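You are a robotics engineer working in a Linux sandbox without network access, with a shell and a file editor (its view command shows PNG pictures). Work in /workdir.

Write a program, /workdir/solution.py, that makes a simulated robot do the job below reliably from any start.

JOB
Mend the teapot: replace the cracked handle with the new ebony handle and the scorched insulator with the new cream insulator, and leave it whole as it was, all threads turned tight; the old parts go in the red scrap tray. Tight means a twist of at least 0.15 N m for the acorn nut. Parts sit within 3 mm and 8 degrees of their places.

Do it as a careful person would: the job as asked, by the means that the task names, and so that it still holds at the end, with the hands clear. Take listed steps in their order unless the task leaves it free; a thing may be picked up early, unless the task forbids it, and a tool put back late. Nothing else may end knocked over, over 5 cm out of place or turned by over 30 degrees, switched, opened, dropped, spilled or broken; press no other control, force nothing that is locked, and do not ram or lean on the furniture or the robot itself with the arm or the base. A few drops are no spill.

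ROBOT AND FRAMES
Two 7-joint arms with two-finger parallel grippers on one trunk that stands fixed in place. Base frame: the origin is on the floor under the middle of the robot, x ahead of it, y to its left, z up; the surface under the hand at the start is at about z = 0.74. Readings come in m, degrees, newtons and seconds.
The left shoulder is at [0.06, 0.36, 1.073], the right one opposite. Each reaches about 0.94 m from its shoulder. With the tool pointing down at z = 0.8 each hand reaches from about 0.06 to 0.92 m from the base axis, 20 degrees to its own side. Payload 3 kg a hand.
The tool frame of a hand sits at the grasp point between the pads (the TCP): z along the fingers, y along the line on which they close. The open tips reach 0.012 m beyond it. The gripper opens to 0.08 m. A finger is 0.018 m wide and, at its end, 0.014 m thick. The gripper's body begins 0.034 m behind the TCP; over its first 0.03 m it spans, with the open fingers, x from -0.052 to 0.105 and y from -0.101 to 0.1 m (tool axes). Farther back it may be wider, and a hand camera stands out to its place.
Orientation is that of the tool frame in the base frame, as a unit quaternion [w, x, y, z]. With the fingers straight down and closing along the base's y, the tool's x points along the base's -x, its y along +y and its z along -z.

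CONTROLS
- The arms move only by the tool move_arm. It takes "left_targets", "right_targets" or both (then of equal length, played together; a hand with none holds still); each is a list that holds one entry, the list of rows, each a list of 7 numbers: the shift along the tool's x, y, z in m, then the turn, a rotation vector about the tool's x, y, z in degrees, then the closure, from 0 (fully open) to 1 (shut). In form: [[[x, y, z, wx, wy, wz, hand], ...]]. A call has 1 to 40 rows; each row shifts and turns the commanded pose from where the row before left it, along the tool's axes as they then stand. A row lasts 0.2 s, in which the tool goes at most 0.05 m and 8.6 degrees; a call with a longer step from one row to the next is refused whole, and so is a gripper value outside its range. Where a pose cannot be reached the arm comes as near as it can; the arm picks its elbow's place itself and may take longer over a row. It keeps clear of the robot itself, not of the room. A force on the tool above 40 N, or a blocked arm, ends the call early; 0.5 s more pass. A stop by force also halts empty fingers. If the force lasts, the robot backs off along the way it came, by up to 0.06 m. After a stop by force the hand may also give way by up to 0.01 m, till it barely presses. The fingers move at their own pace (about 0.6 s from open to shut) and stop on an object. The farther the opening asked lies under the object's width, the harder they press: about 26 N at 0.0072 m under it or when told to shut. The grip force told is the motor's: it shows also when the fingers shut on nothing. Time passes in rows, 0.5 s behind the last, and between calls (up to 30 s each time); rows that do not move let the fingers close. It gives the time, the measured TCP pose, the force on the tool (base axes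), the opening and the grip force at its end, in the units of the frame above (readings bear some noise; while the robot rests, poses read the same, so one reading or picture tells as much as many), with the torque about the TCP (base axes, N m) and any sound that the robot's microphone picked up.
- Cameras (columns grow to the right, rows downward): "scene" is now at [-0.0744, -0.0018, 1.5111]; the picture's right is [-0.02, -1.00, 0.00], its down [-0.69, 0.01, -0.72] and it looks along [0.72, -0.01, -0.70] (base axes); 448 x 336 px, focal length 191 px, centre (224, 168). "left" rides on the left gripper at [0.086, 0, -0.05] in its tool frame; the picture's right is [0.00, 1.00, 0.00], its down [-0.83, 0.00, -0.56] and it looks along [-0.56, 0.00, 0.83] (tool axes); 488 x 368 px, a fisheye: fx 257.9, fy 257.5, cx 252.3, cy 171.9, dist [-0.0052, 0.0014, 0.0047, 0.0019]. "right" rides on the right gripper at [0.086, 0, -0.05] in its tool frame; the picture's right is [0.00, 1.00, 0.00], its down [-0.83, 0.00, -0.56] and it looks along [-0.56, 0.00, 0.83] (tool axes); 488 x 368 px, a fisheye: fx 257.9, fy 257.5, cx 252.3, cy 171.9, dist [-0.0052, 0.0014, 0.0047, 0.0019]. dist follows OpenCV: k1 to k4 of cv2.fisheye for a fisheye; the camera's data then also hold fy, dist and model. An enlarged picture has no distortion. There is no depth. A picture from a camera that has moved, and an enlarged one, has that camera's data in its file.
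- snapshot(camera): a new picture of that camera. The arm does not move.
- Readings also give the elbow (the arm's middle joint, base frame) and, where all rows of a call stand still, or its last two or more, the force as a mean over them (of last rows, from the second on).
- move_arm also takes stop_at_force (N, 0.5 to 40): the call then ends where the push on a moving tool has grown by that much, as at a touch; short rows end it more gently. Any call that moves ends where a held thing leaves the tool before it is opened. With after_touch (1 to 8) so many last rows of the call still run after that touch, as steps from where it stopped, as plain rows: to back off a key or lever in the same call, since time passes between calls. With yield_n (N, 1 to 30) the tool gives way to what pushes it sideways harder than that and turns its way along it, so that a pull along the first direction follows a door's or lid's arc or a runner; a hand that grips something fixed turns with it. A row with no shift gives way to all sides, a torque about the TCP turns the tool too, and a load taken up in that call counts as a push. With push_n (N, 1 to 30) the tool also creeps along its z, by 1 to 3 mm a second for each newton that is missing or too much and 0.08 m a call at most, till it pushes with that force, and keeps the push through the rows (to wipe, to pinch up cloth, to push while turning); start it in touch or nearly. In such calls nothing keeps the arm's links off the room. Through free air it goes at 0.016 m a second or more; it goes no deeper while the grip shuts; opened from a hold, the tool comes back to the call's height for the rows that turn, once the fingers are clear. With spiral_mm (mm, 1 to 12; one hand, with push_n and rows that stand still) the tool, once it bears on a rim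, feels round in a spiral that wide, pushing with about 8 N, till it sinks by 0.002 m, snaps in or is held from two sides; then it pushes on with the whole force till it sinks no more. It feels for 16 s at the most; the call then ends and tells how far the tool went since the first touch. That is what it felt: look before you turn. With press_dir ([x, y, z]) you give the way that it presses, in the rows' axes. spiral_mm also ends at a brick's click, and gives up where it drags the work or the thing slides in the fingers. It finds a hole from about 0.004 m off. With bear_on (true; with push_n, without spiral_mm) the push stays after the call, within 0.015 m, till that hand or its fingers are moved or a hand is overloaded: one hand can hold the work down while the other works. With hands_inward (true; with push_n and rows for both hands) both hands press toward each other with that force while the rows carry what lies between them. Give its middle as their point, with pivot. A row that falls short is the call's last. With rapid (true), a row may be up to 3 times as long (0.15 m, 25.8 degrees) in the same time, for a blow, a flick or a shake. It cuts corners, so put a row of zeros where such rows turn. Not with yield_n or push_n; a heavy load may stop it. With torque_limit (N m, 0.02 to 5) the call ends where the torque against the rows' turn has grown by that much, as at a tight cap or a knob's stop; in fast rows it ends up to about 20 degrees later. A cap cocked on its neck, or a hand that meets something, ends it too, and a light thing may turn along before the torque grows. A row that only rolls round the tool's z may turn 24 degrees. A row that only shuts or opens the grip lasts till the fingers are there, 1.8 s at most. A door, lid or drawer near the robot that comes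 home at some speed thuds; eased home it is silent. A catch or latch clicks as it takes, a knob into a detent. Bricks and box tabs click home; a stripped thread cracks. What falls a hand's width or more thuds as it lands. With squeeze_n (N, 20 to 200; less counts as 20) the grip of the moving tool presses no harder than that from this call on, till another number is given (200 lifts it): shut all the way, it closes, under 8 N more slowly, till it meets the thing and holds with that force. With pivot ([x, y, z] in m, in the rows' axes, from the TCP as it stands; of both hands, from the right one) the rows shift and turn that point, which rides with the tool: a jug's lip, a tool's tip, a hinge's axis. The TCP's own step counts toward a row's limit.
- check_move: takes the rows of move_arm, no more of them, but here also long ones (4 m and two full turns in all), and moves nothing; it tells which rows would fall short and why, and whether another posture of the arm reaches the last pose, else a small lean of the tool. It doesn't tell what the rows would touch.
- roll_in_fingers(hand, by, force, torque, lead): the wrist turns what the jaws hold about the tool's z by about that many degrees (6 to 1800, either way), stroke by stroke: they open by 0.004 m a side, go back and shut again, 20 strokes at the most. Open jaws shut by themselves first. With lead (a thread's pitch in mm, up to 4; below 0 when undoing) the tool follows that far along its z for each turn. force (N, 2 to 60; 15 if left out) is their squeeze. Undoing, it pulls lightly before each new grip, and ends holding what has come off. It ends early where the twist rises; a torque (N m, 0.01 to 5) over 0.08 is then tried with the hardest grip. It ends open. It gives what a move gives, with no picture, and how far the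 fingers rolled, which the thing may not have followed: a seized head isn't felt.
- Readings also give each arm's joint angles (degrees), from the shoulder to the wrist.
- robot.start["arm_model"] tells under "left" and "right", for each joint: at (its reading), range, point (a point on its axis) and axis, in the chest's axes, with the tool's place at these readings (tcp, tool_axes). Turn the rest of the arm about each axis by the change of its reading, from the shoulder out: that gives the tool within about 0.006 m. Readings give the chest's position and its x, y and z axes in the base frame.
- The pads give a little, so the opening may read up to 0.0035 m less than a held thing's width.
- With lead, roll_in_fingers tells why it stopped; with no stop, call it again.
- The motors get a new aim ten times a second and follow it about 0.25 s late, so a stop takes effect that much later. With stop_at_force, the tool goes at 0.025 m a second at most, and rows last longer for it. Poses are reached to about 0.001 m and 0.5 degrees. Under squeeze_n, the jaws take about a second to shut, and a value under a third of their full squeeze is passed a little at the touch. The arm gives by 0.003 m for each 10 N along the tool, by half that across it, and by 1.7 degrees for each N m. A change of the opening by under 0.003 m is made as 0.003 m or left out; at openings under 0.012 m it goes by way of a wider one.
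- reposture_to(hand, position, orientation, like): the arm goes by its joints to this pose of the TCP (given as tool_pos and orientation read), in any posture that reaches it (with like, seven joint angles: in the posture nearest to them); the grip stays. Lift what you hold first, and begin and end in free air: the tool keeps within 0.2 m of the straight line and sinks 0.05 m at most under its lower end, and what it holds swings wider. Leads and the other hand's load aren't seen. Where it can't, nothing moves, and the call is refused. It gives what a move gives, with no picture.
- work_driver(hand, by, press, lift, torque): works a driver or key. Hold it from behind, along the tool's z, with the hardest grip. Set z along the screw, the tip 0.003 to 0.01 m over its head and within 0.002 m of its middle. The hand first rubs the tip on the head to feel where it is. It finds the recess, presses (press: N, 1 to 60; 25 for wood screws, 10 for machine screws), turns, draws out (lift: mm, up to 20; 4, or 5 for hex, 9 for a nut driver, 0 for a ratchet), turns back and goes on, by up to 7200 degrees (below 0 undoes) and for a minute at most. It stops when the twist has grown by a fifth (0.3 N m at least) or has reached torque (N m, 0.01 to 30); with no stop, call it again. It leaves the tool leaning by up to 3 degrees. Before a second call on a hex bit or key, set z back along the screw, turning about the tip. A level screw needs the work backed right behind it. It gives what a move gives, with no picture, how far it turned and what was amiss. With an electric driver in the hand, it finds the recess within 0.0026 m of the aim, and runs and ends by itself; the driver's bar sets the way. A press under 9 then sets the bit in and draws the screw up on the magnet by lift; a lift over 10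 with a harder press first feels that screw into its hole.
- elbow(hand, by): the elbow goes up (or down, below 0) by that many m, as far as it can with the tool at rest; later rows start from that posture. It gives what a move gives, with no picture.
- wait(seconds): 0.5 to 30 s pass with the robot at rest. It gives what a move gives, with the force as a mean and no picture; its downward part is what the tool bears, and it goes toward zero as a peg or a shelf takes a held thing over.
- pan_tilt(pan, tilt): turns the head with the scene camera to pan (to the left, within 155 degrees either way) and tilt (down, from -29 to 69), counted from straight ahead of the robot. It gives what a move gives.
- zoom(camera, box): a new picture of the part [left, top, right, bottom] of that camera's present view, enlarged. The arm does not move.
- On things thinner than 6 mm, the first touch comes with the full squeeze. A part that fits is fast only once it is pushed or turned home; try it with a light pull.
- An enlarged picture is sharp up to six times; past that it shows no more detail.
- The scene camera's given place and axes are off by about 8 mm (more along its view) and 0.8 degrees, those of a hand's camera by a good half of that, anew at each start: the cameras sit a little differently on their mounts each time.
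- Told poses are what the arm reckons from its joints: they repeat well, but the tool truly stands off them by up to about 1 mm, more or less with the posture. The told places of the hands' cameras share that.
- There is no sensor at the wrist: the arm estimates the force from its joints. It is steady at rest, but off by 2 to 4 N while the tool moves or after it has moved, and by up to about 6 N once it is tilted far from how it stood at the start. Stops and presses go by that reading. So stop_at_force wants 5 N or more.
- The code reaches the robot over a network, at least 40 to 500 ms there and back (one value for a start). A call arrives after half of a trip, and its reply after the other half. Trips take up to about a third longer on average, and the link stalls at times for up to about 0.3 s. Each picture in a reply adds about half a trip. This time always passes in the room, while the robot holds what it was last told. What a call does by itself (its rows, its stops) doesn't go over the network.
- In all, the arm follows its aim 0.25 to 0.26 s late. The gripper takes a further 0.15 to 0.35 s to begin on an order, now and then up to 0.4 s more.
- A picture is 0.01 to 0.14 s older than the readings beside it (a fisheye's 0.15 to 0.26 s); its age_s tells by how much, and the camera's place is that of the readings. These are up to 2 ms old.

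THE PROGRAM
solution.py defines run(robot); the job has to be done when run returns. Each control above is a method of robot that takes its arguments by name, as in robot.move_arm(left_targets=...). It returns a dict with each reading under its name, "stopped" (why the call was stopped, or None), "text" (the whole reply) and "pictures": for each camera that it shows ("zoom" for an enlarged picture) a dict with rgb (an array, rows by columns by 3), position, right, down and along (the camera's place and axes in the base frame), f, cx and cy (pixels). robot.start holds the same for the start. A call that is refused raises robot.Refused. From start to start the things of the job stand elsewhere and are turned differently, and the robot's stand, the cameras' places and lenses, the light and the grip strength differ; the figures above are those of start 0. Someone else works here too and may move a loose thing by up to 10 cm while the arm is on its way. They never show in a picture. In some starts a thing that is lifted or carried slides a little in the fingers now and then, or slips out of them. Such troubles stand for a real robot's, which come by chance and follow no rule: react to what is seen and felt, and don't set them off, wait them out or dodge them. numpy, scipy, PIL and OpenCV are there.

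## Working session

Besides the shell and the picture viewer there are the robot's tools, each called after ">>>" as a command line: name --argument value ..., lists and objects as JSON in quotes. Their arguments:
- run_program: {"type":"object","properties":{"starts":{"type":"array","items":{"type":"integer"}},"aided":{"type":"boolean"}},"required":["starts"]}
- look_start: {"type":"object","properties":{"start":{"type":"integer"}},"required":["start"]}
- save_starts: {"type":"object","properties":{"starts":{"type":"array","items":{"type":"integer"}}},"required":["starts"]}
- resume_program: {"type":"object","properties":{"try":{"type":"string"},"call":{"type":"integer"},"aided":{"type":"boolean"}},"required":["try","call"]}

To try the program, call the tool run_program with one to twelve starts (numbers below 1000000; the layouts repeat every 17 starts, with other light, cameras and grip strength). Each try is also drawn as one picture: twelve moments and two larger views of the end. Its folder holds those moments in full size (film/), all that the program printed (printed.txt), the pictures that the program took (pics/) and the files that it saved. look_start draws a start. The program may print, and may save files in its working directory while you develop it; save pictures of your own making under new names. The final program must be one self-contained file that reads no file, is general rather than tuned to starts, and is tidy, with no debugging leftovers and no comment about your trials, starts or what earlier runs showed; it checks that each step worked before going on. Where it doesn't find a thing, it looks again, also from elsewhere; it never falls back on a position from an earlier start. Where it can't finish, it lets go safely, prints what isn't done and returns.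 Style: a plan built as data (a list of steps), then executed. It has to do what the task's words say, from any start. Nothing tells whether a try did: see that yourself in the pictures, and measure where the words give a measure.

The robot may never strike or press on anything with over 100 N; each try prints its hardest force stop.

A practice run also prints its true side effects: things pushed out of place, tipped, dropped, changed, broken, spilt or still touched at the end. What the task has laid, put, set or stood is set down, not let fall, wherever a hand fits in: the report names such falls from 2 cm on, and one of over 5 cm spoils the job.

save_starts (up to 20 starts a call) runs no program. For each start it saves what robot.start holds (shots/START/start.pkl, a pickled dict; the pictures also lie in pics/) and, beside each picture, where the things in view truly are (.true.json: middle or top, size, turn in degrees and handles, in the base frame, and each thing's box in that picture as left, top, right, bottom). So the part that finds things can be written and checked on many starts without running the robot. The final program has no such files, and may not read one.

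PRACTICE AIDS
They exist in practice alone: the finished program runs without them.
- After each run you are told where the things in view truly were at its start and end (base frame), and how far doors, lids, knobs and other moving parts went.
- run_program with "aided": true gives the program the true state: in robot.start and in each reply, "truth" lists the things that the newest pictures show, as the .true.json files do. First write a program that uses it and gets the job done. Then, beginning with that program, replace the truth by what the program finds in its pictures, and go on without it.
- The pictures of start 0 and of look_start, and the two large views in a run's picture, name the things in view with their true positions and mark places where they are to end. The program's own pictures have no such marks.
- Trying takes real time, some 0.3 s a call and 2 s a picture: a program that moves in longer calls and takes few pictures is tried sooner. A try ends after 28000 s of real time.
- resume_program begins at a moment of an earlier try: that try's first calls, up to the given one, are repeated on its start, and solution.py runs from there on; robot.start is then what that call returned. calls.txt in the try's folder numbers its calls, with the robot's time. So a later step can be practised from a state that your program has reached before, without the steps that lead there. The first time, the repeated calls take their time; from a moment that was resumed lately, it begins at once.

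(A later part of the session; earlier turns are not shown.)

```bash
cd /workdir && cat src/40_bench.py
```

```text
# ---------------------------------------------------------------- what is where

PITCH = 0.001
OVER_POT = BENCH + 0.209
BENCH_GRID = patch((0.68, 0.15, 0), 0.38, 0.7)
LEAN_BACK, LEAN_FORTH, RIGHTS_ITSELF = -46, 26, 33


@dataclass(eq=False)
class Thing:
    """`seat` is its place on the teapot, `pose` its last known place on the bench, `turns` how far a nut is undone.

    A thing that has `fallen` may lie anywhere and anyhow; `tilt` tells how, once it has been looked at.
    """
    name: str
    kind: Kind
    seat: Pose = None
    fitted: bool = False
    pose: Pose = None
    turns: float = 0.0
    fallen: bool = False
    tilt: float = 0.0

    @property
    def perch(self):
        return self.seat.raised(self.turns * PITCH)

    def lose(self, point):
        self.fitted, self.fallen, self.pose = False, True, Pose(at_height(point, BENCH))


@dataclass
class Grip:
    """A way to take a thing that lies at `pose`; it is `square` if the thing can be fitted from it."""
    awkwardness: float
    arm: Arm
    pose: Pose
    tool: Pose
    square: bool


class Workbench:
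    """Finds the things, keeps track of them and chooses places and grips."""

    def __init__(self, robot):
        self.robot, self.head = robot, Mount()
        self.arms = {side: Arm(robot, side) for side in ("left", "right")}
        self.arms["left"].other, self.arms["right"].other = self.arms["right"], self.arms["left"]
        self.things = {thing.name: thing for thing in (
            Thing("teapot", POT), Thing("scrap tray", TRAY), Thing("leaflet", LEAFLET),
            Thing("ebony handle", handle_kind("black")), Thing("new insulator", ring_kind("cream")),
            Thing("cracked handle", handle_kind("brown"), Pose.upright((0, 0, HANDLE_SEAT)), True),
            Thing("scorched insulator", ring_kind("burnt"), Pose.upright((STUD, 0, RING_SEAT)), True),
            Thing("sound insulator", ring_kind("cream"), Pose.upright((-STUD, 0, RING_SEAT)), True),
            Thing("left nut", NUT, Pose.upright((STUD, 0, NUT_SEAT)), True),
            Thing("right nut", NUT, Pose.upright((-STUD, 0, NUT_SEAT)), True))}
        self.pot, self.tray = self.things["teapot"], self.things["scrap tray"]
        self.home, self.panorama, self.portraits, self.failed = None, [], [], []
        self.bare = np.zeros(BENCH_GRID.shape[:2], bool)

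    def kind_of(self, thing, but=None, besides=()):
        """The teapot's looks take in the parts that are on it."""
        if thing is not self.pot:
            return thing.kind
        fitted = [part for part in self.things.values() if part.fitted and part is not but or part in besides]
        shape = [piece for part in fitted for piece in placed(part.kind.shape[:1], part.perch)]
        probes = [("dark", block((-60, -22, -10, 0, 10, 22, 60), (-3, 3), [150])) for part in fitted if part.kind.period]
        return Kind(POT.shape + shape, POT.probes + probes, POT.period)

    def missing(self):
        """The parts that were lost near the teapot and may be on their seats after all."""
        taken = [id(part.seat) for part in self.things.values() if part.fitted]
        return [part for part in self.standing()
                if part.fallen and id(part.seat) not in taken and flat(part.pose.p - self.pot.pose(part.seat.p)) < 0.13]

    def looks(self, thing):
        """The ways that a thing may look."""
        doubtful = self.missing() if thing is self.pot else []
        return [*(self.kind_of(thing, besides=[part]) for part in doubtful), self.kind_of(thing)]

    def standing(self, *but):
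        """The things whose place on the bench is known."""
        away = [*but, *(arm.load for arm in self.arms.values())]
        return [thing for thing in self.things.values() if thing.pose and not thing.fitted and thing not in away]

    def in_tray(self, points):
        return bool(self.tray.pose) and (np.abs(self.tray.pose.inverse()(points)[..., :2]) < [0.09, 0.055]).all()

    def ground(self, point):
        return at_height(point, BENCH + TRAY_FLOOR * self.in_tray(point))

    def nearest(self, point):
        return min(self.arms.values(), key=lambda arm: flat(point - arm.shoulder))

    def across(self):
        """The yaw at which a hand looks square at the handle, away from the robot."""
        return wrap(self.pot.pose.yaw + 90, 180)

    def stretch(self, pose):
        """How far an arm has to reach for the farther stud, were the teapot at that pose."""
        return max(flat(pose([x, 0, 0]) - arm.shoulder) for x in (-STUD, STUD) for arm in self.arms.values())

    # -- looking

    def others(self, thing):
        """The pieces that a part must not be taken for."""
        standing = self.standing(thing) if thing not in (self.pot, self.tray) else []
        return [piece for other in standing if other is not self.tray for piece in placed(self.kind_of(other).shape, other.pose)]

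    def spot(self, thing, views, grid, decoys=()):
        poses = (spot(views, kind, grid, [*self.others(thing), *decoys], thing.fallen) for kind in self.looks(thing))
        pose = next(filter(None, poses), None)
        if pose and thing is self.pot and thing.pose:
            pose = Pose.upright(pose.p, thing.pose.yaw + wrap(pose.yaw - thing.pose.yaw, 180))
        if pose:
            thing.pose = Pose(self.ground(pose.p) if thing.seat else at_height(pose.p, BENCH), pose.R)
        return bool(pose)

    def map_bench(self, views):
        """Notes where the bench is bare; floor that looks like it is cut off by the bench's rim."""
        behind = BENCH_GRID[..., 0] > BENCH_GRID[..., 0].mean()
        for view in views:
            _, areas = cv2.connectedComponents((view.showing("bench", BENCH_GRID) > 0.5).astype(np.uint8))
            known = areas[(self.bare | behind) & (areas > 0)]
            if len(known):
                self.bare |= areas == np.bincount(known).argmax()

    def overview(self):
        """Three enlarged views from the head that cover the bench, the arms being parked."""
        for arm in self.arms.values():
            arm.park()
        self.robot.pan_tilt(pan=7, tilt=46)
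        whole, views = View(self.robot.snapshot(camera="scene")["pictures"]["scene"], self.head), []
        for y in (-0.2, 0.12, 0.44):
            middle, half = whole.pixels(np.array([0.66, y, BENCH + 0.02])), np.array([0.3, 0.225]) * whole.f
            box = [int(v) for v in (*middle - half, *middle + half)]
            views.append(View(self.robot.zoom(camera="scene", box=box)["pictures"]["zoom"], self.head))
        return views

    def places_to_look(self, thing):
        last = thing.pose.p if thing.pose else BENCH_GRID.mean((0, 1))
        if thing.pose:
            yield last
        yield from (guess.p for _, guess in guesses(self.overview(), self.kind_of(thing), BENCH_GRID, self.others(thing))[:3])
        behind_pot = [self.pot.pose.p + 0.16 * heading(way) for way in (0, 90, -90, 180) if self.pot.pose]
        everywhere = block((0.48, 0.66, 0.84), np.arange(-0.32, 0.8, 0.2), [BENCH])
        yield from behind_pot + sorted(everywhere, key=lambda point: flat(point - last))

    def find(self, thing, arms=None):
        """Looks from above where the thing was last seen, then from the head, then all over the bench."""
        decoys = []
        for point in self.places_to_look(thing):
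            arm = min(arms or self.arms.values(), key=lambda each: flat(point - each.shoulder))
            yaw, height = arm.outward(point), 0.11 * (thing is self.pot)
            if arm.wound_up:
                arm.park()
            arm.travel(Pose.tool(arm.within_reach(point - 0.04 * heading(yaw), CRUISE + 0.8 * height), yaw))
            view = arm.look(point + height * UP, 0.17)
            self.map_bench([view])
            for _ in range(3):
                if not self.spot(thing, [view], patch(point, 0.2, 0.2), decoys):
                    break
                if not thing.fallen or self.inspect(thing):
                    return view
                decoys += placed(thing.kind.shape, thing.pose)
            thing.fallen = bool(thing.seat and thing.pose)
        raise Trouble(f"the {thing.name} is not to be seen")

    def inspect(self, thing):
        """Looks at a fallen thing from four sides to learn how it lies; tells whether it is really there."""
        arm, views = self.nearest(thing.pose.p), []
        over = arm.within_reach(thing.pose.p, CRUISE - 0.01)
        for swing in (80, -10, -100, -185):
            arm.travel(Pose.tool(over, arm.outward(over) + swing * arm.sign))
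            views.append(arm.look(thing.pose.p + 0.01 * UP, 0.1 if thing.kind.period else 0.04))
        pose, thing.tilt = lie_of(views, thing.kind, thing.pose, self.others(thing))
        if pose:
            thing.pose, thing.fallen = Pose(self.ground(pose.p), pose.R), bool(thing.tilt)
        return bool(pose)

    def sight_pot(self, arm, tool, swings, approach):
        """Measures the teapot from two sides, the hand being close over it and swung from the pose `tool`."""
        side, views = np.sign(arm.easy_yaw(tool.p) - arm.angles(tool)[0]), []
        for swing, move in zip(swings, (approach, arm.arrive)):
            move(Pose(tool.p, turn(np.radians(side * swing) * UP) @ tool.R))
            views.append(arm.look(at_height((2 * self.pot.pose.p + tool.p) / 3, BENCH + 0.135), 0.085))
        fits = [settle(views, kind.shape, self.pot.pose, [0.014, 0.014, 0.001, 0, 0, 0.12]) for kind in self.looks(self.pot)]
        pose, share = max(fits, key=lambda fit: fit[1])
        if share < 0.56:
            self.find(self.pot, [arm])
            raise Trouble("the teapot is not where it was")
        self.pot.pose = pose
        return views

    def sight_seat(self, arm, seat):
        """Measures the teapot with the empty hand over that seat."""
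        arm.closure = 0.3
        tool = Pose.tool(arm.within_reach(self.pot.pose(seat.p), OVER_POT), np.clip(self.across(), -20, 20))
        return self.sight_pot(arm, tool, (-40, 40), arm.travel)

    def gap_under(self, arm, thing):
        """How far a part stands over its seat on the teapot; None if it is not there."""
        views = self.sight_seat(arm, thing.seat)
        pose, share = settle(views, thing.kind.shape[:1], self.pot.pose @ thing.perch, [0.001, 0.001, 0.007, 0, 0, 0.01])
        there = share > 0.5 and any(view.shows(thing.kind, pose) for view in views)
        return pose.p[2] - self.pot.pose(thing.seat.p)[2] if there else None

    # -- choosing places and grips

    def obstacles(self, *but):
        bulks = {"teapot": POT_BULK, "scrap tray": TRAY_BULK, "leaflet": LEAFLET_BULK}
        bar, knob = border(66, 11, 16, 12) / 1000, turned([(12, 10), (12, 20)], 12) / 1000
        return np.vstack([thing.pose(bulks.get(thing.name, bar if thing.kind.period else knob)) for thing in self.standing(*but)])

    def elbow_room(self, but):
        """A function that tells how far points are from anything on the bench, or from its edge."""
        def cells(points):
            return np.rint((points - BENCH_GRID[0, 0])[..., :2] / CELL).astype(np.int32)
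        free = cv2.medianBlur(self.bare.astype(np.uint8), 5)
        cv2.fillConvexPoly(free, cv2.convexHull(cells(self.home(1.15 * POT_BULK))), 1)
        for thing in self.standing(but):
            cv2.fillConvexPoly(free, cv2.convexHull(cells(thing.pose(thing.kind.shape[0].points))), 0)
        room = cv2.distanceTransform(np.pad(free[1:-1, 1:-1], 1), cv2.DIST_L2, 5) * CELL
        return lambda points: sample(room, cells(points)[None])[0]

    @staticmethod
    def grips(thing, arms, obstacles):
        """The ways to take a thing from the bench, the least awkward first."""
        kind, point, ways = thing.kind, thing.pose.p, []
        for arm in arms:
            outward = arm.outward(point)
            yaws = thing.pose.yaw + np.array([0, 180]) if kind.period else outward + np.arange(0, 360, 20)
            alongs = (0, -0.02, 0.02, -0.045, 0.045) if kind.period else [0]
            options = [(Pose.upright(point, yaw), yaw, lean, along, 200 * bool(thing.tilt))
                       for yaw, lean, along in block(yaws, (0, 10, 18, -22, -33), alongs)]
            if thing.tilt and not kind.period:
                for side, lean in block((-1, 1), (0, 13, 24, -22, -34, -44), [0])[:, :2]:
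                    swing = lean - LEAN_BACK if side > 0 else LEAN_FORTH - lean
                    left = max(0, thing.tilt - ON_SIDE * (thing.tilt > ON_SIDE) - swing)
                    extra = 1.5 * left - 40 + 60 * (left > RIGHTS_ITSELF)
                    options.append((thing.pose @ kind.lying(thing.tilt), thing.pose.yaw + 90 * side, lean, 0, extra))
            for pose, yaw, lean, along, extra in options:
                height = kind.grip_height + 0.003 * abs(np.sin(np.radians(2 * lean)))
                tool = Pose.tool(point + along * heading(yaw) + height * UP, yaw, lean)
                square = lean >= 0 and abs(along) < 0.03 and not thing.tilt
                strain = abs(lean) + 300 * abs(along) + abs(wrap(yaw - outward)) / 60 + 5 * flat(tool.p - arm.shoulder)
                room = arm.clearance(tool, obstacles) if arm.reaches(tool) else 0
                if room > 0.003:
                    ways.append(Grip(strain + extra + 20 * (not square) + 2500 * max(0, 0.016 - room), arm, pose, tool, square))
        return sorted(ways, key=lambda grip: grip.awkwardness)

    def best_grip(self, thing, arms):
        """Grips like those that have failed come last."""
        def cost(grip):
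            ends = np.array([(0.1, 0, 0), WRIST])
            return grip.awkwardness + 60 * sum(np.abs(grip.tool(ends) - tool(ends)).max() < 0.02 for tool in self.failed)
        return min(self.grips(thing, arms, self.obstacles(thing)), key=cost, default=None)

    def work_place(self, wanted):
        """A place nearby for the teapot: square to the robot, both studs in reach of both arms, clear of the wanted things."""
        room, start = self.elbow_room(self.pot), self.pot.pose
        choices = [self.grips(thing, self.arms.values(), self.obstacles(thing, self.pot))[:40] for thing in wanted]

        def cost(pose):
            stretch, way, bulk = self.stretch(pose), room(np.linspace(start.p, pose.p, 25)), pose(POT_BULK)
            if way.min() < min(0.09, way[0] - 0.002) or stretch > REACH + 0.03:
                return np.inf
            awkward = sum(next((grip.awkwardness - grips[0].awkwardness for grip in grips
                                if grip.arm.clearance(grip.tool, bulk) > 0.018), 300) for grips in choices)
            effort = max(0, abs(self.across()) - 10) / 30 if pose is start else 0.15 + flat(pose.p - start.p)
            return effort + awkward / 100 + 20 * max(0, stretch - 0.755) + 3 * max(0, 0.115 - way[-1]) + 2 * max(0, 0.56 - pose.p[0])

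        places = block(np.arange(0.48, 0.72, 0.012), np.arange(-0.1, 0.22, 0.012), [BENCH])
        return min([start, *(Pose.upright(place, start.yaw - self.across()) for place in [start.p, *places])], key=cost)

    def landing(self, arm, point, yaw):
        """The tool pose that puts the arm's load down at the point, so that it comes to stand, or else to lie on its side."""
        lean = np.degrees(np.arctan2(-arm.held.R[0, 2], -arm.held.R[2, 2]))
        if not LEAN_BACK - RIGHTS_ITSELF <= lean <= LEAN_FORTH + RIGHTS_ITSELF:
            lean -= ON_SIDE * np.sign(lean)
        tool = Pose.tool(ORIGIN, yaw, np.clip(lean, LEAN_BACK, LEAN_FORTH))
        load = (tool @ arm.held)(arm.load.kind.shape[0].points)
        lowest = min(load[:, 2].min(), tool(FINGER[0].points)[:, 2].min())
        return Pose(self.ground(point) - at_height(load.mean(0), lowest), tool.R)

    def free_place(self, arm, near, taker):
        """The tool pose that puts the arm's load on a bare spot away from the edge, where the arm `taker` can get at it."""
        points, obstacles, tilted = BENCH_GRID[::8, ::8].reshape(-1, 3), self.obstacles(), bool(arm.load.tilt)
        cramped = np.maximum(0, 0.065 + 0.065 * tilted - self.elbow_room(arm.load)(points))
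        edges = ConvexHull(BENCH_GRID[self.bare][:, :2]).equations
        exposed = np.maximum(0, 0.22 + (points[:, :2] @ edges[:, :2].T + edges[:, 2]).max(1))
        way, stretch = (np.linalg.norm((points - origin)[:, :2], axis=1) for origin in (near, taker.shoulder))

        def roomy(hand, tool):
            return hand.reaches(tool) and hand.clearance(tool, obstacles) > 0.025

        for point in points[np.argsort(way + 5 * cramped + 2 * exposed + 2 * np.maximum(0, stretch - 0.68))]:
            swings = np.array([0, -30, 30, -60, 60, -90, -120])
            sideways = arm.outward(point) - 90 * arm.sign
            if flat(point - taker.within_reach(point, BENCH)) < 0.001 and any(
                    roomy(taker, Pose.tool(point + 0.014 * UP, yaw)) for yaw in taker.outward(point) + taker.sign * swings):
                for yaw in (sideways if tilted else arm.angles(arm.pose)[0], *(arm.outward(point) + arm.sign * swings)):
                    tool = self.landing(arm, point, yaw)
                    if roomy(arm, tool):
                        return tool
        raise Trouble(f"there is no room for the {arm.load.name}")

    @staticmethod
    def facing(arm, point, yaw, hand):
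        """The easier of the two tool poses that bring a load to the point, turned to the yaw or its opposite."""
        def strain(tool):
            return abs(arm.angles(tool)[0] - arm.easy_yaw(point)) + 360 * (not arm.reaches(tool))
        return min((Pose.upright(point, way) @ hand for way in (yaw, yaw + 180)), key=strain)
```

```bash
cd /workdir && cat src/00_head.py src/30_arm.py
```

```text
"""Mend the teapot: take off nuts, cracked handle and scorched insulator, fit the new parts, tighten."""
from contextlib import contextmanager, suppress
from copy import copy
from dataclasses import dataclass, field

import cv2
import numpy as np
from scipy.spatial import ConvexHull
from scipy.spatial.transform import Rotation

ORIGIN, UP = np.zeros(3), np.array([0.0, 0.0, 1.0])
BENCH = 0.74


class Trouble(Exception):
    """A step did not work; it may be tried again."""


def heading(degrees):
    return np.array([np.cos(np.radians(degrees)), np.sin(np.radians(degrees)), 0.0])


def bearing(vector):
    return float(np.degrees(np.arctan2(vector[1], vector[0])))


def wrap(degrees, period=360.0):
    return (degrees + period / 2) % period - period / 2


def flat(vector):
    """Length of a vector seen from above."""
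    return float(np.hypot(vector[0], vector[1]))


def unit(vectors, floor=1e-9):
    """The vectors made one long; those shorter than `floor` stay short."""
    return vectors / np.hypot(np.linalg.norm(vectors, axis=-1, keepdims=True), floor)


def at_height(point, z):
    return np.array([point[0], point[1], z])


def turn(rotvec):
    return cv2.Rodrigues(np.asarray(rotvec, float))[0]


@dataclass
class Pose:
    p: np.ndarray
    R: np.ndarray = field(default_factory=lambda: np.eye(3))

    @staticmethod
    def upright(p, yaw=0.0):
        return Pose(np.array(p, float), turn(np.radians(yaw) * UP))

    @staticmethod
    def tool(p, yaw, lean=0.0):
        """Fingers down, the camera looking toward `yaw`, the fingers leaning that way by `lean`."""
        return Pose(np.array(p, float), turn(np.radians(yaw) * UP) @ turn([0, np.radians(180 - lean), 0]))

    def __call__(self, points):
        return np.asarray(points, float) @ self.R.T + self.p

    def __matmul__(self, other):
        return Pose(self(other.p), self.R @ other.R)

    def inverse(self):
        return Pose(-self.p @ self.R, self.R.T)

    def nudged(self, step):
        """Shifted by step[:3] and turned by step[3:], along its own axes."""
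        return self @ Pose(step[:3], turn(step[3:]))

    def raised(self, height):
        return Pose(self.p + height * UP, self.R)

    def at_least(self, z):
        return self.raised(max(0.0, z - self.p[2]))

    @property
    def yaw(self):
        return bearing(self.R[:, 0])


# ---------------------------------------------------------------- the arms

CRUISE = 0.99
REACH = 0.78
WRIST_PLAY = 145
WRIST = np.array([0, 0, -0.17])
EMPTY = 0.008
FAST, GENTLE, SLOW, CREEP = 0.045, 0.016, 0.012, 0.002


class Arm:
    """One arm with its fingers and camera. Paces are in metres a row."""

    def __init__(self, robot, side):
        self.robot, self.side, self.sign = robot, side, 1 if side == "left" else -1
        self.shoulder = np.array([0.06, 0.36 * self.sign, 1.073])
        self.rest = Pose.tool((0.41, 0.58 * self.sign, 1.12), 0)
        self.lens, self.mount = robot.start["pictures"][side], Mount()
        self.closure, self.load, self.held, self.other = 0.0, None, None, None
        self.note(robot.start)
        self.eye, self.first_posture = self.pose.inverse() @ camera_pose(self.lens), self.joints

    def note(self, reply):
        w, x, y, z = reply[f"{self.side}_orientation"]
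        self.pose = Pose(np.array(reply[f"{self.side}_tool_pos"], float), Rotation.from_quat([x, y, z, w]).as_matrix())
        self.opening, self.twist = reply[f"{self.side}_opening"], reply[f"{self.side}_torque"][2]
        self.joints = [float(angle) for angle in reply[f"{self.side}_joint angles"]]

    def outward(self, point):
        return bearing(point - self.shoulder)

    def easy_yaw(self, point):
        """The yaw at which the wrist is in the middle of its range."""
        return self.outward(point) - 45 * self.sign

    def angles(self, pose):
        """Yaw and lean of a tool pose, the yaw counted through the wrist's range."""
        yaw, middle = bearing(pose.R[:, 1]) - 90, self.easy_yaw(pose.p)
        return np.array([middle + wrap(yaw - middle), np.degrees(np.arcsin(pose.R[:, 2] @ heading(yaw)))])

    def reaches(self, pose):
        """Near the shoulder the fingers cannot lean far outward without the wrist flipping over."""
        distance, turned_by = flat(pose(WRIST) - self.shoulder), self.angles(pose)[0] - self.easy_yaw(pose.p)
        lean_out = np.degrees(np.arcsin(pose.R[:, 2] @ heading(self.outward(pose.p))))
        return max(0.28, 0.24 + lean_out / 90) < distance <= REACH and abs(turned_by) <= WRIST_PLAY

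    def clearance(self, tool, points):
        """How far the hand, its camera and the wrist's joints, which stand out toward the elbow, stay from the points."""
        wrist = tool @ Pose.upright(ORIGIN, bearing(tool.inverse()(self.shoulder + 0.5 * UP)))
        seen, joints = tool.inverse()(points)[:, None], wrist(WRIST_JOINTS * [1, self.sign, 1])
        return min(np.maximum(HAND_BOXES[:, 0] - seen, seen - HAND_BOXES[:, 1]).max(2).min(),
                   np.linalg.norm(points[:, None] - joints, axis=2).min() - WRIST_RADIUS)

    def within_reach(self, point, z):
        out = at_height(point - self.shoulder, 0)
        return at_height(self.shoulder + out * np.clip(flat(out), 0.33, REACH - 0.03) / flat(out), z)

    def play(self, rows, **options):
        """Runs rows of shift and turn; tells whether a stop that was asked for has ended them."""
        rows = [[*map(float, row), self.closure] for row in rows]
        for first in range(0, len(rows), 40):
            reply = self.robot.move_arm(**{f"{self.side}_targets": [rows[first:first + 40]]}, **options)
            self.note(reply)
            if self.load and (self.opening < EMPTY or "left the tool" in (reply["stopped"] or "")):
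                lost, self.load = self.load, None
                lost.lose((self.pose @ self.held).p)
                raise Trouble(f"the {lost.name} has left the fingers")
            if reply["stopped"] and not options:
                raise Trouble(f"the {self.side} arm was stopped: {reply['stopped']}")
            if reply["stopped"]:
                return True
        return False

    def path(self, poses, pace=FAST):
        """The poses a row apart that lead through the given ones, the wrist going straight as seen from above."""
        way = [poses[0]]
        for start, goal in zip(poses, poses[1:]):
            first, last = self.angles(start), self.angles(goal)
            count = int(max(np.linalg.norm(goal(WRIST) - start(WRIST)) / pace, np.linalg.norm(last - first) / 7.8)) + 1
            for share in np.arange(1, count + 1) / count:
                wrist = Pose.tool(start(WRIST) + share * (goal(WRIST) - start(WRIST)), *(first + share * (last - first)))
                way.append(Pose(at_height(wrist(-WRIST), start.p[2] + share * (goal.p[2] - start.p[2])), wrist.R))
        return way

    def go(self, *goals, pace=FAST, still=0, **options):
        way, rows = self.path([self.pose, *goals], pace), []
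        for before, pose in zip(way, way[1:]):
            step = before.inverse() @ pose
            swing = Rotation.from_matrix(step.R).as_rotvec(degrees=True)
            shifts, swings = int(np.linalg.norm(step.p) / 0.049) + 1, int(np.linalg.norm(swing) / 8.5) + 1
            rows += [[*step.p / shifts * (k <= 0), *swing / swings * (k >= 0)] for k in range(1 - shifts, swings)]
        stopped = self.play(rows + [[0] * 6] * still, **options)
        if not stopped and np.linalg.norm(self.pose.p - goals[-1].p) > 0.012:
            raise Trouble(f"the {self.side} arm falls short")
        return stopped

    def aloft(self, pose):
        """The pose raised over everything on the bench and drawn in, as the reach is shorter up there."""
        excess = max(0.0, flat(pose(WRIST) - self.shoulder) - REACH + 0.025)
        return Pose(pose.p - excess * heading(self.outward(pose.p)), pose.R).at_least(CRUISE)

    def cross_to(self, goal):
        self.go(self.pose.at_least(CRUISE - 0.06), self.aloft(self.pose), self.aloft(goal))

    def travel(self, goal):
        """Goes up, over everything on the bench and down to the goal, the other arm being out of the way."""
        self.other.park()
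        if flat(goal.p - self.pose.p) > 0.02 or np.abs(self.angles(goal) - self.angles(self.pose)).max() > 10:
            self.cross_to(goal)
        self.arrive(goal)

    def arrive(self, goal):
        self.go(goal, pace=SLOW, still=2)

    @property
    def wound_up(self):
        return np.abs(self.joints[:5:2]).max() > 105

    def park(self):
        """Takes the arm aside, and back to its first posture if its shoulder, upper arm or forearm has rolled over."""
        if np.linalg.norm(self.pose.p - self.rest.p) < 0.02:
            return
        try:
            self.cross_to(self.rest)
        finally:
            if self.wound_up:
                with suppress(self.robot.Refused):
                    self.note(self.robot.reposture_to(hand=self.side, position=self.rest.p.tolist(),
                                                      orientation=[0, 0, 1, 0], like=self.first_posture))

    def lower(self, goal, force=6):
        """Creeps down until it bears on something, a little past the goal at most; gives the height left."""
        self.go(goal.raised(-force * 0.0004), pace=CREEP, stop_at_force=force)
        return self.pose.p[2] - goal.p[2]

    def roll(self, degrees, lead=0.0, pace=23.5, **options):
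        """Turns about the fingers' axis, clockwise seen from above, advancing by `lead` each turn."""
        count = int(abs(degrees) / pace) + 1
        return self.play([[0, 0, lead * degrees / 360 / count, 0, 0, degrees / count]] * count, **options)

    def open(self, opening):
        self.closure, self.load = 1 - opening / 0.08, None
        self.play([[0] * 6])

    def shut(self, width, less=0.0):
        """Grips a thing that is that wide, or up to so much less."""
        self.closure = 1.0
        for rows in (1, 3):
            self.play([[0] * 6] * rows)
            if -0.0025 - less <= self.opening - width <= 0.0025:
                return
        raise Trouble(f"the {self.side} fingers shut on {self.opening * 1000:.0f} mm, not on {width * 1000:.0f} mm")

    def look(self, point, radius, at_load=False):
        """An enlarged view of what lies within `radius` of the point."""
        seen = (self.pose @ self.eye @ self.mount.error).inverse()(point)
        focal, size = self.lens["f"], np.array(self.lens["rgb"].shape[1::-1])
        middle = seen[:2] / flat(seen) * np.arctan2(flat(seen), seen[2]) * focal + [self.lens["cx"], self.lens["cy"]]
        half = np.clip(np.arctan(radius / np.linalg.norm(seen)) * focal, 50, 160)
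        middle = np.clip(middle, half, size - half)
        picture = self.robot.zoom(camera=self.side, box=[int(v) for v in (*middle - half, *middle + half)])["pictures"]["zoom"]
        tool = Pose(self.pose.p, camera_pose(picture).R @ self.eye.R.T)
        blockers = [piece for yaw in (0, 180)
                    for piece in placed(FINGER, tool @ Pose.upright(self.opening / 2 * heading(yaw + 90), yaw))]
        if self.load and not at_load:
            blockers += placed(self.load.kind.shape, tool @ self.held)
        return View(picture, self.mount, tool @ self.eye, blockers)
```

```bash
cd /workdir && cat runs/038_start121/printed.txt | cut -c1-260; wc -l runs/038_start121/calls.txt; grep -n -i "stop" runs/038_start121/calls.txt | tail -40 | cut -c1-220
```

```text
turn the left nut on tight: the left nut does not go on
turn the left nut on tight: the left arm was stopped: stopped in row 19 (left hand): the force on the tool passed its limit at 48 N (the readings are from after the stop); the commanded pose is now the measured one
turn the left nut on tight: the left arm was stopped: stopped in row 7 (left hand): the force on the tool passed its limit at 85 N (the readings are from after the stop); the commanded pose is now the measured one
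turn the left nut on tight: the left arm was stopped: stopped in row 8 (left hand): the force on the tool passed its limit at 58 N (the readings are from after the stop); the commanded pose is now the measured one
turn the left nut on tight: the left arm was stopped: stopped in row 8 (left hand): the force on the tool passed its limit at 55 N (the readings are from after the stop); the commanded pose is now the measured one
turn the left nut on tight: the left arm was stopped: stopped in row 8 (left hand): the force on the tool passed its limit at 54 N (the readings are from after the stop); the commanded pose is now the measured one
turn the left nut on tight: the left arm was stopped: stopped in row 8 (left hand): the force on the tool passed its limit at 45 N (the readings are from after the stop); the commanded pose is now the measured one
Not done: turn the left nut on tight; turn the right nut on tight; stand the teapot back in its place; see that the old parts still lie in the tray; clear the hands
377 runs/038_start121/calls.txt
```

```bash
cd /workdir && cat runs/038_start123/printed.txt | cut -c1-260; wc -l runs/038_start123/calls.txt; ls runs/038_start121 runs/038_start123; tail -3 runs/038_start121/calls.txt | cut -c1-400
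```

```text
The left nut holds against 0.17 N m.
turn the right nut on tight: the right nut has left the fingers
turn the right nut on tight: the right nut is not to be seen
turn the right nut on tight: the right nut is not to be seen
turn the right nut on tight: the right nut is not to be seen
turn the right nut on tight: the right nut is not to be seen
turn the right nut on tight: the right nut is not to be seen
turn the right nut on tight: the right nut is not to be seen
Not done: turn the right nut on tight; stand the teapot back in its place; see that the old parts still lie in the tray; clear the hands
1187 runs/038_start123/calls.txt
runs/038_start121:
calls.txt
film
film.png
pics
printed.txt
solution.py

runs/038_start123:
calls.txt
film
film.png
pics
printed.txt
solution.py
375 683.7 s move_arm
376 685.9 s move_arm
377 689.9 s move_arm
```

```bash
cd /workdir; sed -n '290,377p' runs/038_start121/calls.txt | awk '{printf "%s:%s:%s ", $1,$2,substr($4,1,4)}'; echo; ls runs/038_start121/pics | tail -14; ls runs/038_start121/film
```

```text
290:557.3:zoom 291:557.7:zoom 292:559.8:move 293:560.9:move 294:564.8:move 295:566.1:move 296:567.6:move 297:572.3:move 298:574.1:move 299:574.3:zoom 300:577.7:move 301:577.8:zoom 302:580.3:move 303:581.6:move 304:581.7:zoom 305:585.6:move 306:589.9:move 307:590.1:zoom 308:591.4:move 309:592.9:move 310:594.9:move 311:596.0:move 312:602.0:move 313:603.3:move 314:603.5:zoom 315:606.3:move 316:606.7:zoom 317:607.2:zoom 318:608.2:move 319:609.3:move 320:611.0:move 321:612.1:move 322:613.3:move 323:614.4:move 324:615.4:move 325:616.5:move 326:617.5:move 327:618.6:move 328:619.7:move 329:620.8:move 330:622.1:move 331:623.1:move 332:624.2:move 333:625.3:move 334:626.3:move 335:627.4:move 336:628.8:move 337:629.9:move 338:631.0:move 339:632.0:move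 340:633.3:move 341:634.4:move 342:635.4:move 343:636.5:move 344:637.6:move 345:638.7:move 346:640.1:move 347:641.2:move 348:642.3:move 349:643.4:move 350:644.5:move 351:645.6:move 352:646.9:move 353:648.0:move 354:649.1:move 355:650.4:move 356:651.4:move 357:652.5:move 358:653.6:move 359:654.7:move 360:656.1:move 361:657.2:move 362:658.3:move 363:659.6:move 364:664.0:move 365:665.3:move 366:667.4:move 367:668.9:move 368:671.2:move 369:672.7:move 370:674.9:move 371:676.4:move 372:678.6:move 373:680.1:move 374:682.3:move 375:683.7:move 376:685.9:move 377:689.9:move 
343_zoom.json
343_zoom.png
345_zoom.json
345_zoom.png
348_zoom.json
348_zoom.png
352_zoom.json
352_zoom.png
359_zoom.json
359_zoom.png
361_zoom.json
361_zoom.png
362_zoom.json
362_zoom.png
00_0s.png
01_20s.png
02_66s.png
03_91s.png
04_116s.png
05_174s.png
06_217s.png
07_304s.png
08_382s.png
09_473s.png
10_649s.png
11_690s.png
```

```bash
cd /workdir && cat dev/mont.py | head -20; python dev/mont.py /tmp/m121.png 3 360 runs/038_start121/pics/359_zoom.png runs/038_start121/pics/361_zoom.png runs/038_start121/pics/362_zoom.png runs/038_start121/film/09_473s.png runs/038_start121/film/10_649s.png runs/038_start121/film/11_690s.png; ls -la /tmp/m121.png
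```

```text
import sys,cv2,numpy as np,os
# mont.py out cols size files...
out,cols,size=sys.argv[1],int(sys.argv[2]),int(sys.argv[3]); fs=sys.argv[4:]
T=[]
for f in fs:
    im=cv2.imread(f); s=size/max(im.shape[:2]); im=cv2.resize(im,None,fx=s,fy=s,interpolation=cv2.INTER_CUBIC if s>1 else cv2.INTER_AREA)
    T.append((im,f))
h=max(i.shape[0] for i,_ in T)
tiles=[]
for im,f in T:
    t=np.zeros((h,size,3),np.uint8); t[:im.shape[0],:im.shape[1]]=im[:h,:size]
    p=f.split('/'); lab=(p[-3][:14]+' ' if len(p)>2 and p[-2]=='pics' else (p[-2][:14]+' ' if len(p)>1 else ''))+p[-1][:-4]
    cv2.putText(t,lab,(3,12),0,0.4,(0,0,0),3);cv2.putText(t,lab,(3,12),0,0.4,(0,255,255),1); tiles.append(t)
while len(tiles)%cols: tiles.append(0*tiles[0])
cv2.imwrite(out,np.vstack([np.hstack(tiles[i:i+cols]) for i in range(0,len(tiles),cols)]))
-rw-r--r-- 1 agent agent 755692 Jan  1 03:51 /tmp/m121.png
```

```bash
cd /workdir && python -c "
import cv2
im=cv2.imread('/tmp/m121.png'); cv2.imwrite('/tmp/m121.jpg',im,[1,80])"; ls -la /tmp/m121.jpg
```

```text
-rw-r--r-- 1 agent agent 83230 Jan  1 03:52 /tmp/m121.jpg
```

View /tmp/m121.jpg

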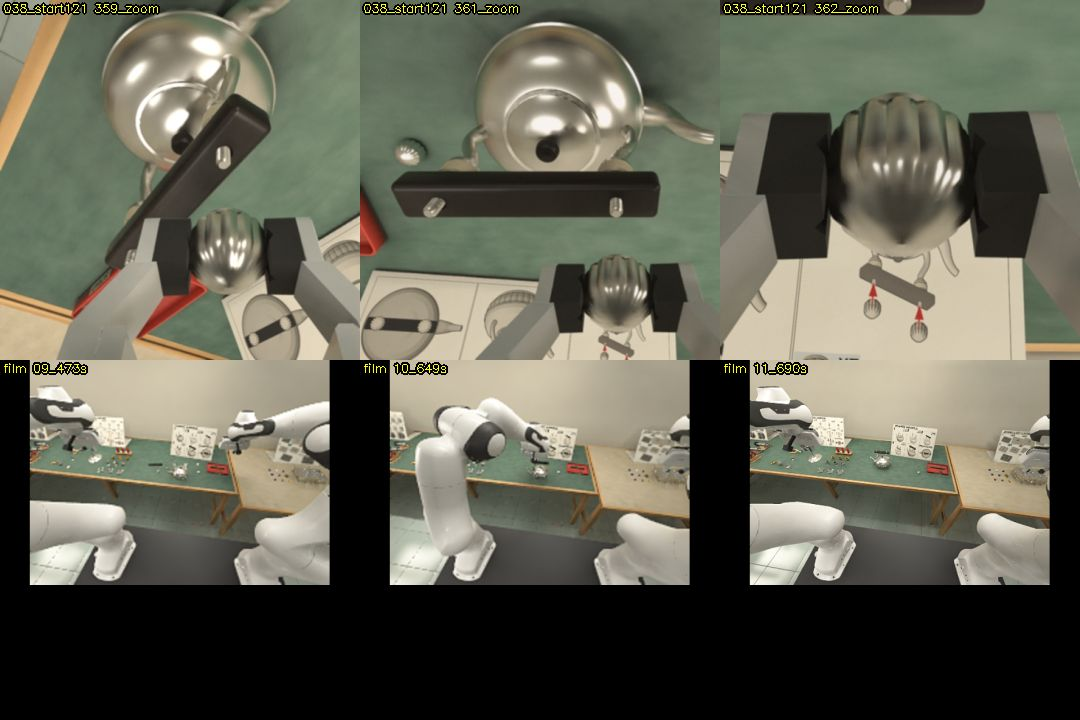

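```bash
cd /workdir && cat dev/t_116.py; cat dev/t_load.py | head -50
```

```text
from t_load import *
run,d,z=list(loads('036_start116'))[-1]; v=views(d)[0]; P=Pose(*d['prior'])
L=open('/workdir/runs/036_start116/log.txt').read().split('\n'); i=max(k for k,l in enumerate(L) if 'FIT check_load' in l)
l=[x for x in L[:i] if 'FIT sight_pot' in x][-1]; e=pickle.load(open('/workdir/runs/036_start116/fit%03d.pkl'%int(l.split(']')[0].split()[-1]),'rb')); V=views(e); S=[piece(t) for t in e['shape']]
Z=[l.split()[0] for l in open('/workdir/runs/035_start116/calls.txt') if l.strip().endswith('zoom')]; F=sorted(glob.glob('/workdir/runs/035_start116/pics/*_zoom.json'))
def pic(c):
    f=F[Z.index(str(c))]; j=json.load(open(f)); j['rgb']=cv2.imread(f[:-4]+'png')[...,::-1]; return j
W=[]
for c,u in zip((407,409),V):
    j=pic(c); T=camera_pose(j); W.append(View(j,u.mount,T,placed(u.blockers,T@u.told.inverse()))); print(c,T.p*1e3,u.told.p*1e3)
print('other run stud',Pose(*e['pose'])([-.044,0,0])*1e3)
rng=np.random.default_rng(0)
for k in range(4):
    Q,q=settle(W,S,Pose.upright(np.array([.587,.118,.74])+rng.normal(size=3)*[.004,.004,0],92),[.014,.014,.001,0,0,.12]); print(Q([-.044,0,0])*1e3,'%.1f %.2f'%(Q.yaw,q))
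j=pic(410); T=camera_pose(j); w=View(j,v.mount,v.told,v.blockers); print(j['cx'],j['cy'],j['f'],v.centre,v.f)
print([ '%.0f'%(P.inverse()(settle([w],NUT.shape,P.nudged(np.r_[rng.normal(size=3)*[8e-4,1e-4,8e-4],0,0,0]),[.008,.0005,.008,0,0,0])[0].p)[0]*1e3) for k in range(20)])
cv2.imwrite('/tmp/m.jpg',np.hstack([cv2.resize(pic(c)['rgb'][...,::-1],(200,200),interpolation=cv2.INTER_AREA) for c in (400,407,409,410)]),[1,85])
import sys,glob,pickle,json; sys.path.insert(0,'/workdir/dev')
from sol import *
np.set_printoptions(suppress=True,precision=1)
def piece(t):
    p=Piece.__new__(Piece); p.points,p.faces,p.tone,p.trust=t; return p
def views(d): return [View(dict(v['pic'],rgb=cv2.imdecode(v['png'],1)),Mount(Pose(*v['err']),.001),Pose(*v['told']),[piece(b) for b in v['blockers']]) for v in d['views']]
def loads(pat):
    for run in sorted(glob.glob('/workdir/runs/'+pat)):
        if not glob.glob(run+'/log.txt'): continue
        L=open(run+'/log.txt').read().split('\n')
        for i,l in enumerate(L):
            if 'FIT check_load' in l:
                d=pickle.load(open(run+'/fit%03d.pkl'%int(l.split('[')[1].split(']')[0]),'rb'))
                if len(d['shape'])==1:
                    z=[]
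                    for x in L[i+2:i+50]:
                        if 'lower/go' in x: z.append(float(x.split(']')[0].split()[-1]))
                        elif 'start_nut' in x or 'PRINT' in x: break
                    yield run[-12:].replace('start',''),d,z
if __name__=='__main__':
    for run,d,z in loads('03[16]*'):
        P=Pose(*d['prior']); print(run,P.inverse()(d['pose'][0])*1e3,'%.2f'%d['q'],np.array(z[1:])-z[0],end=' | ')
    print()
    for s,pics in((113,(470,554,635)),(116,None)):
        run,d,z=list(loads('036_start%d'%s))[-1]; v=views(d)[0]; P=Pose(*d['prior'])
        if not pics:
            Z=[l.split()[0] for l in open(f'/workdir/runs/035_start{s}/calls.txt') if l.strip().endswith('zoom')]; pics=[int(sorted(glob.glob(f'/workdir/runs/035_start{s}/pics/*_zoom.json'))[Z.index('410')][-13:-10])]
        for n in pics:
            f=f'/workdir/runs/035_start{s}/pics/{n}_zoom'; j=json.load(open(f+'.json')); j['rgb']=cv2.imread(f+'.png')[...,::-1]
            w=View(j,v.mount,v.told,v.blockers); Q,q=settle([w],NUT.shape,P,[.008,.0005,.008,0,0,0]); print(s,n,P.inverse()(Q.p)*1e3,'%.2f'%q)
```

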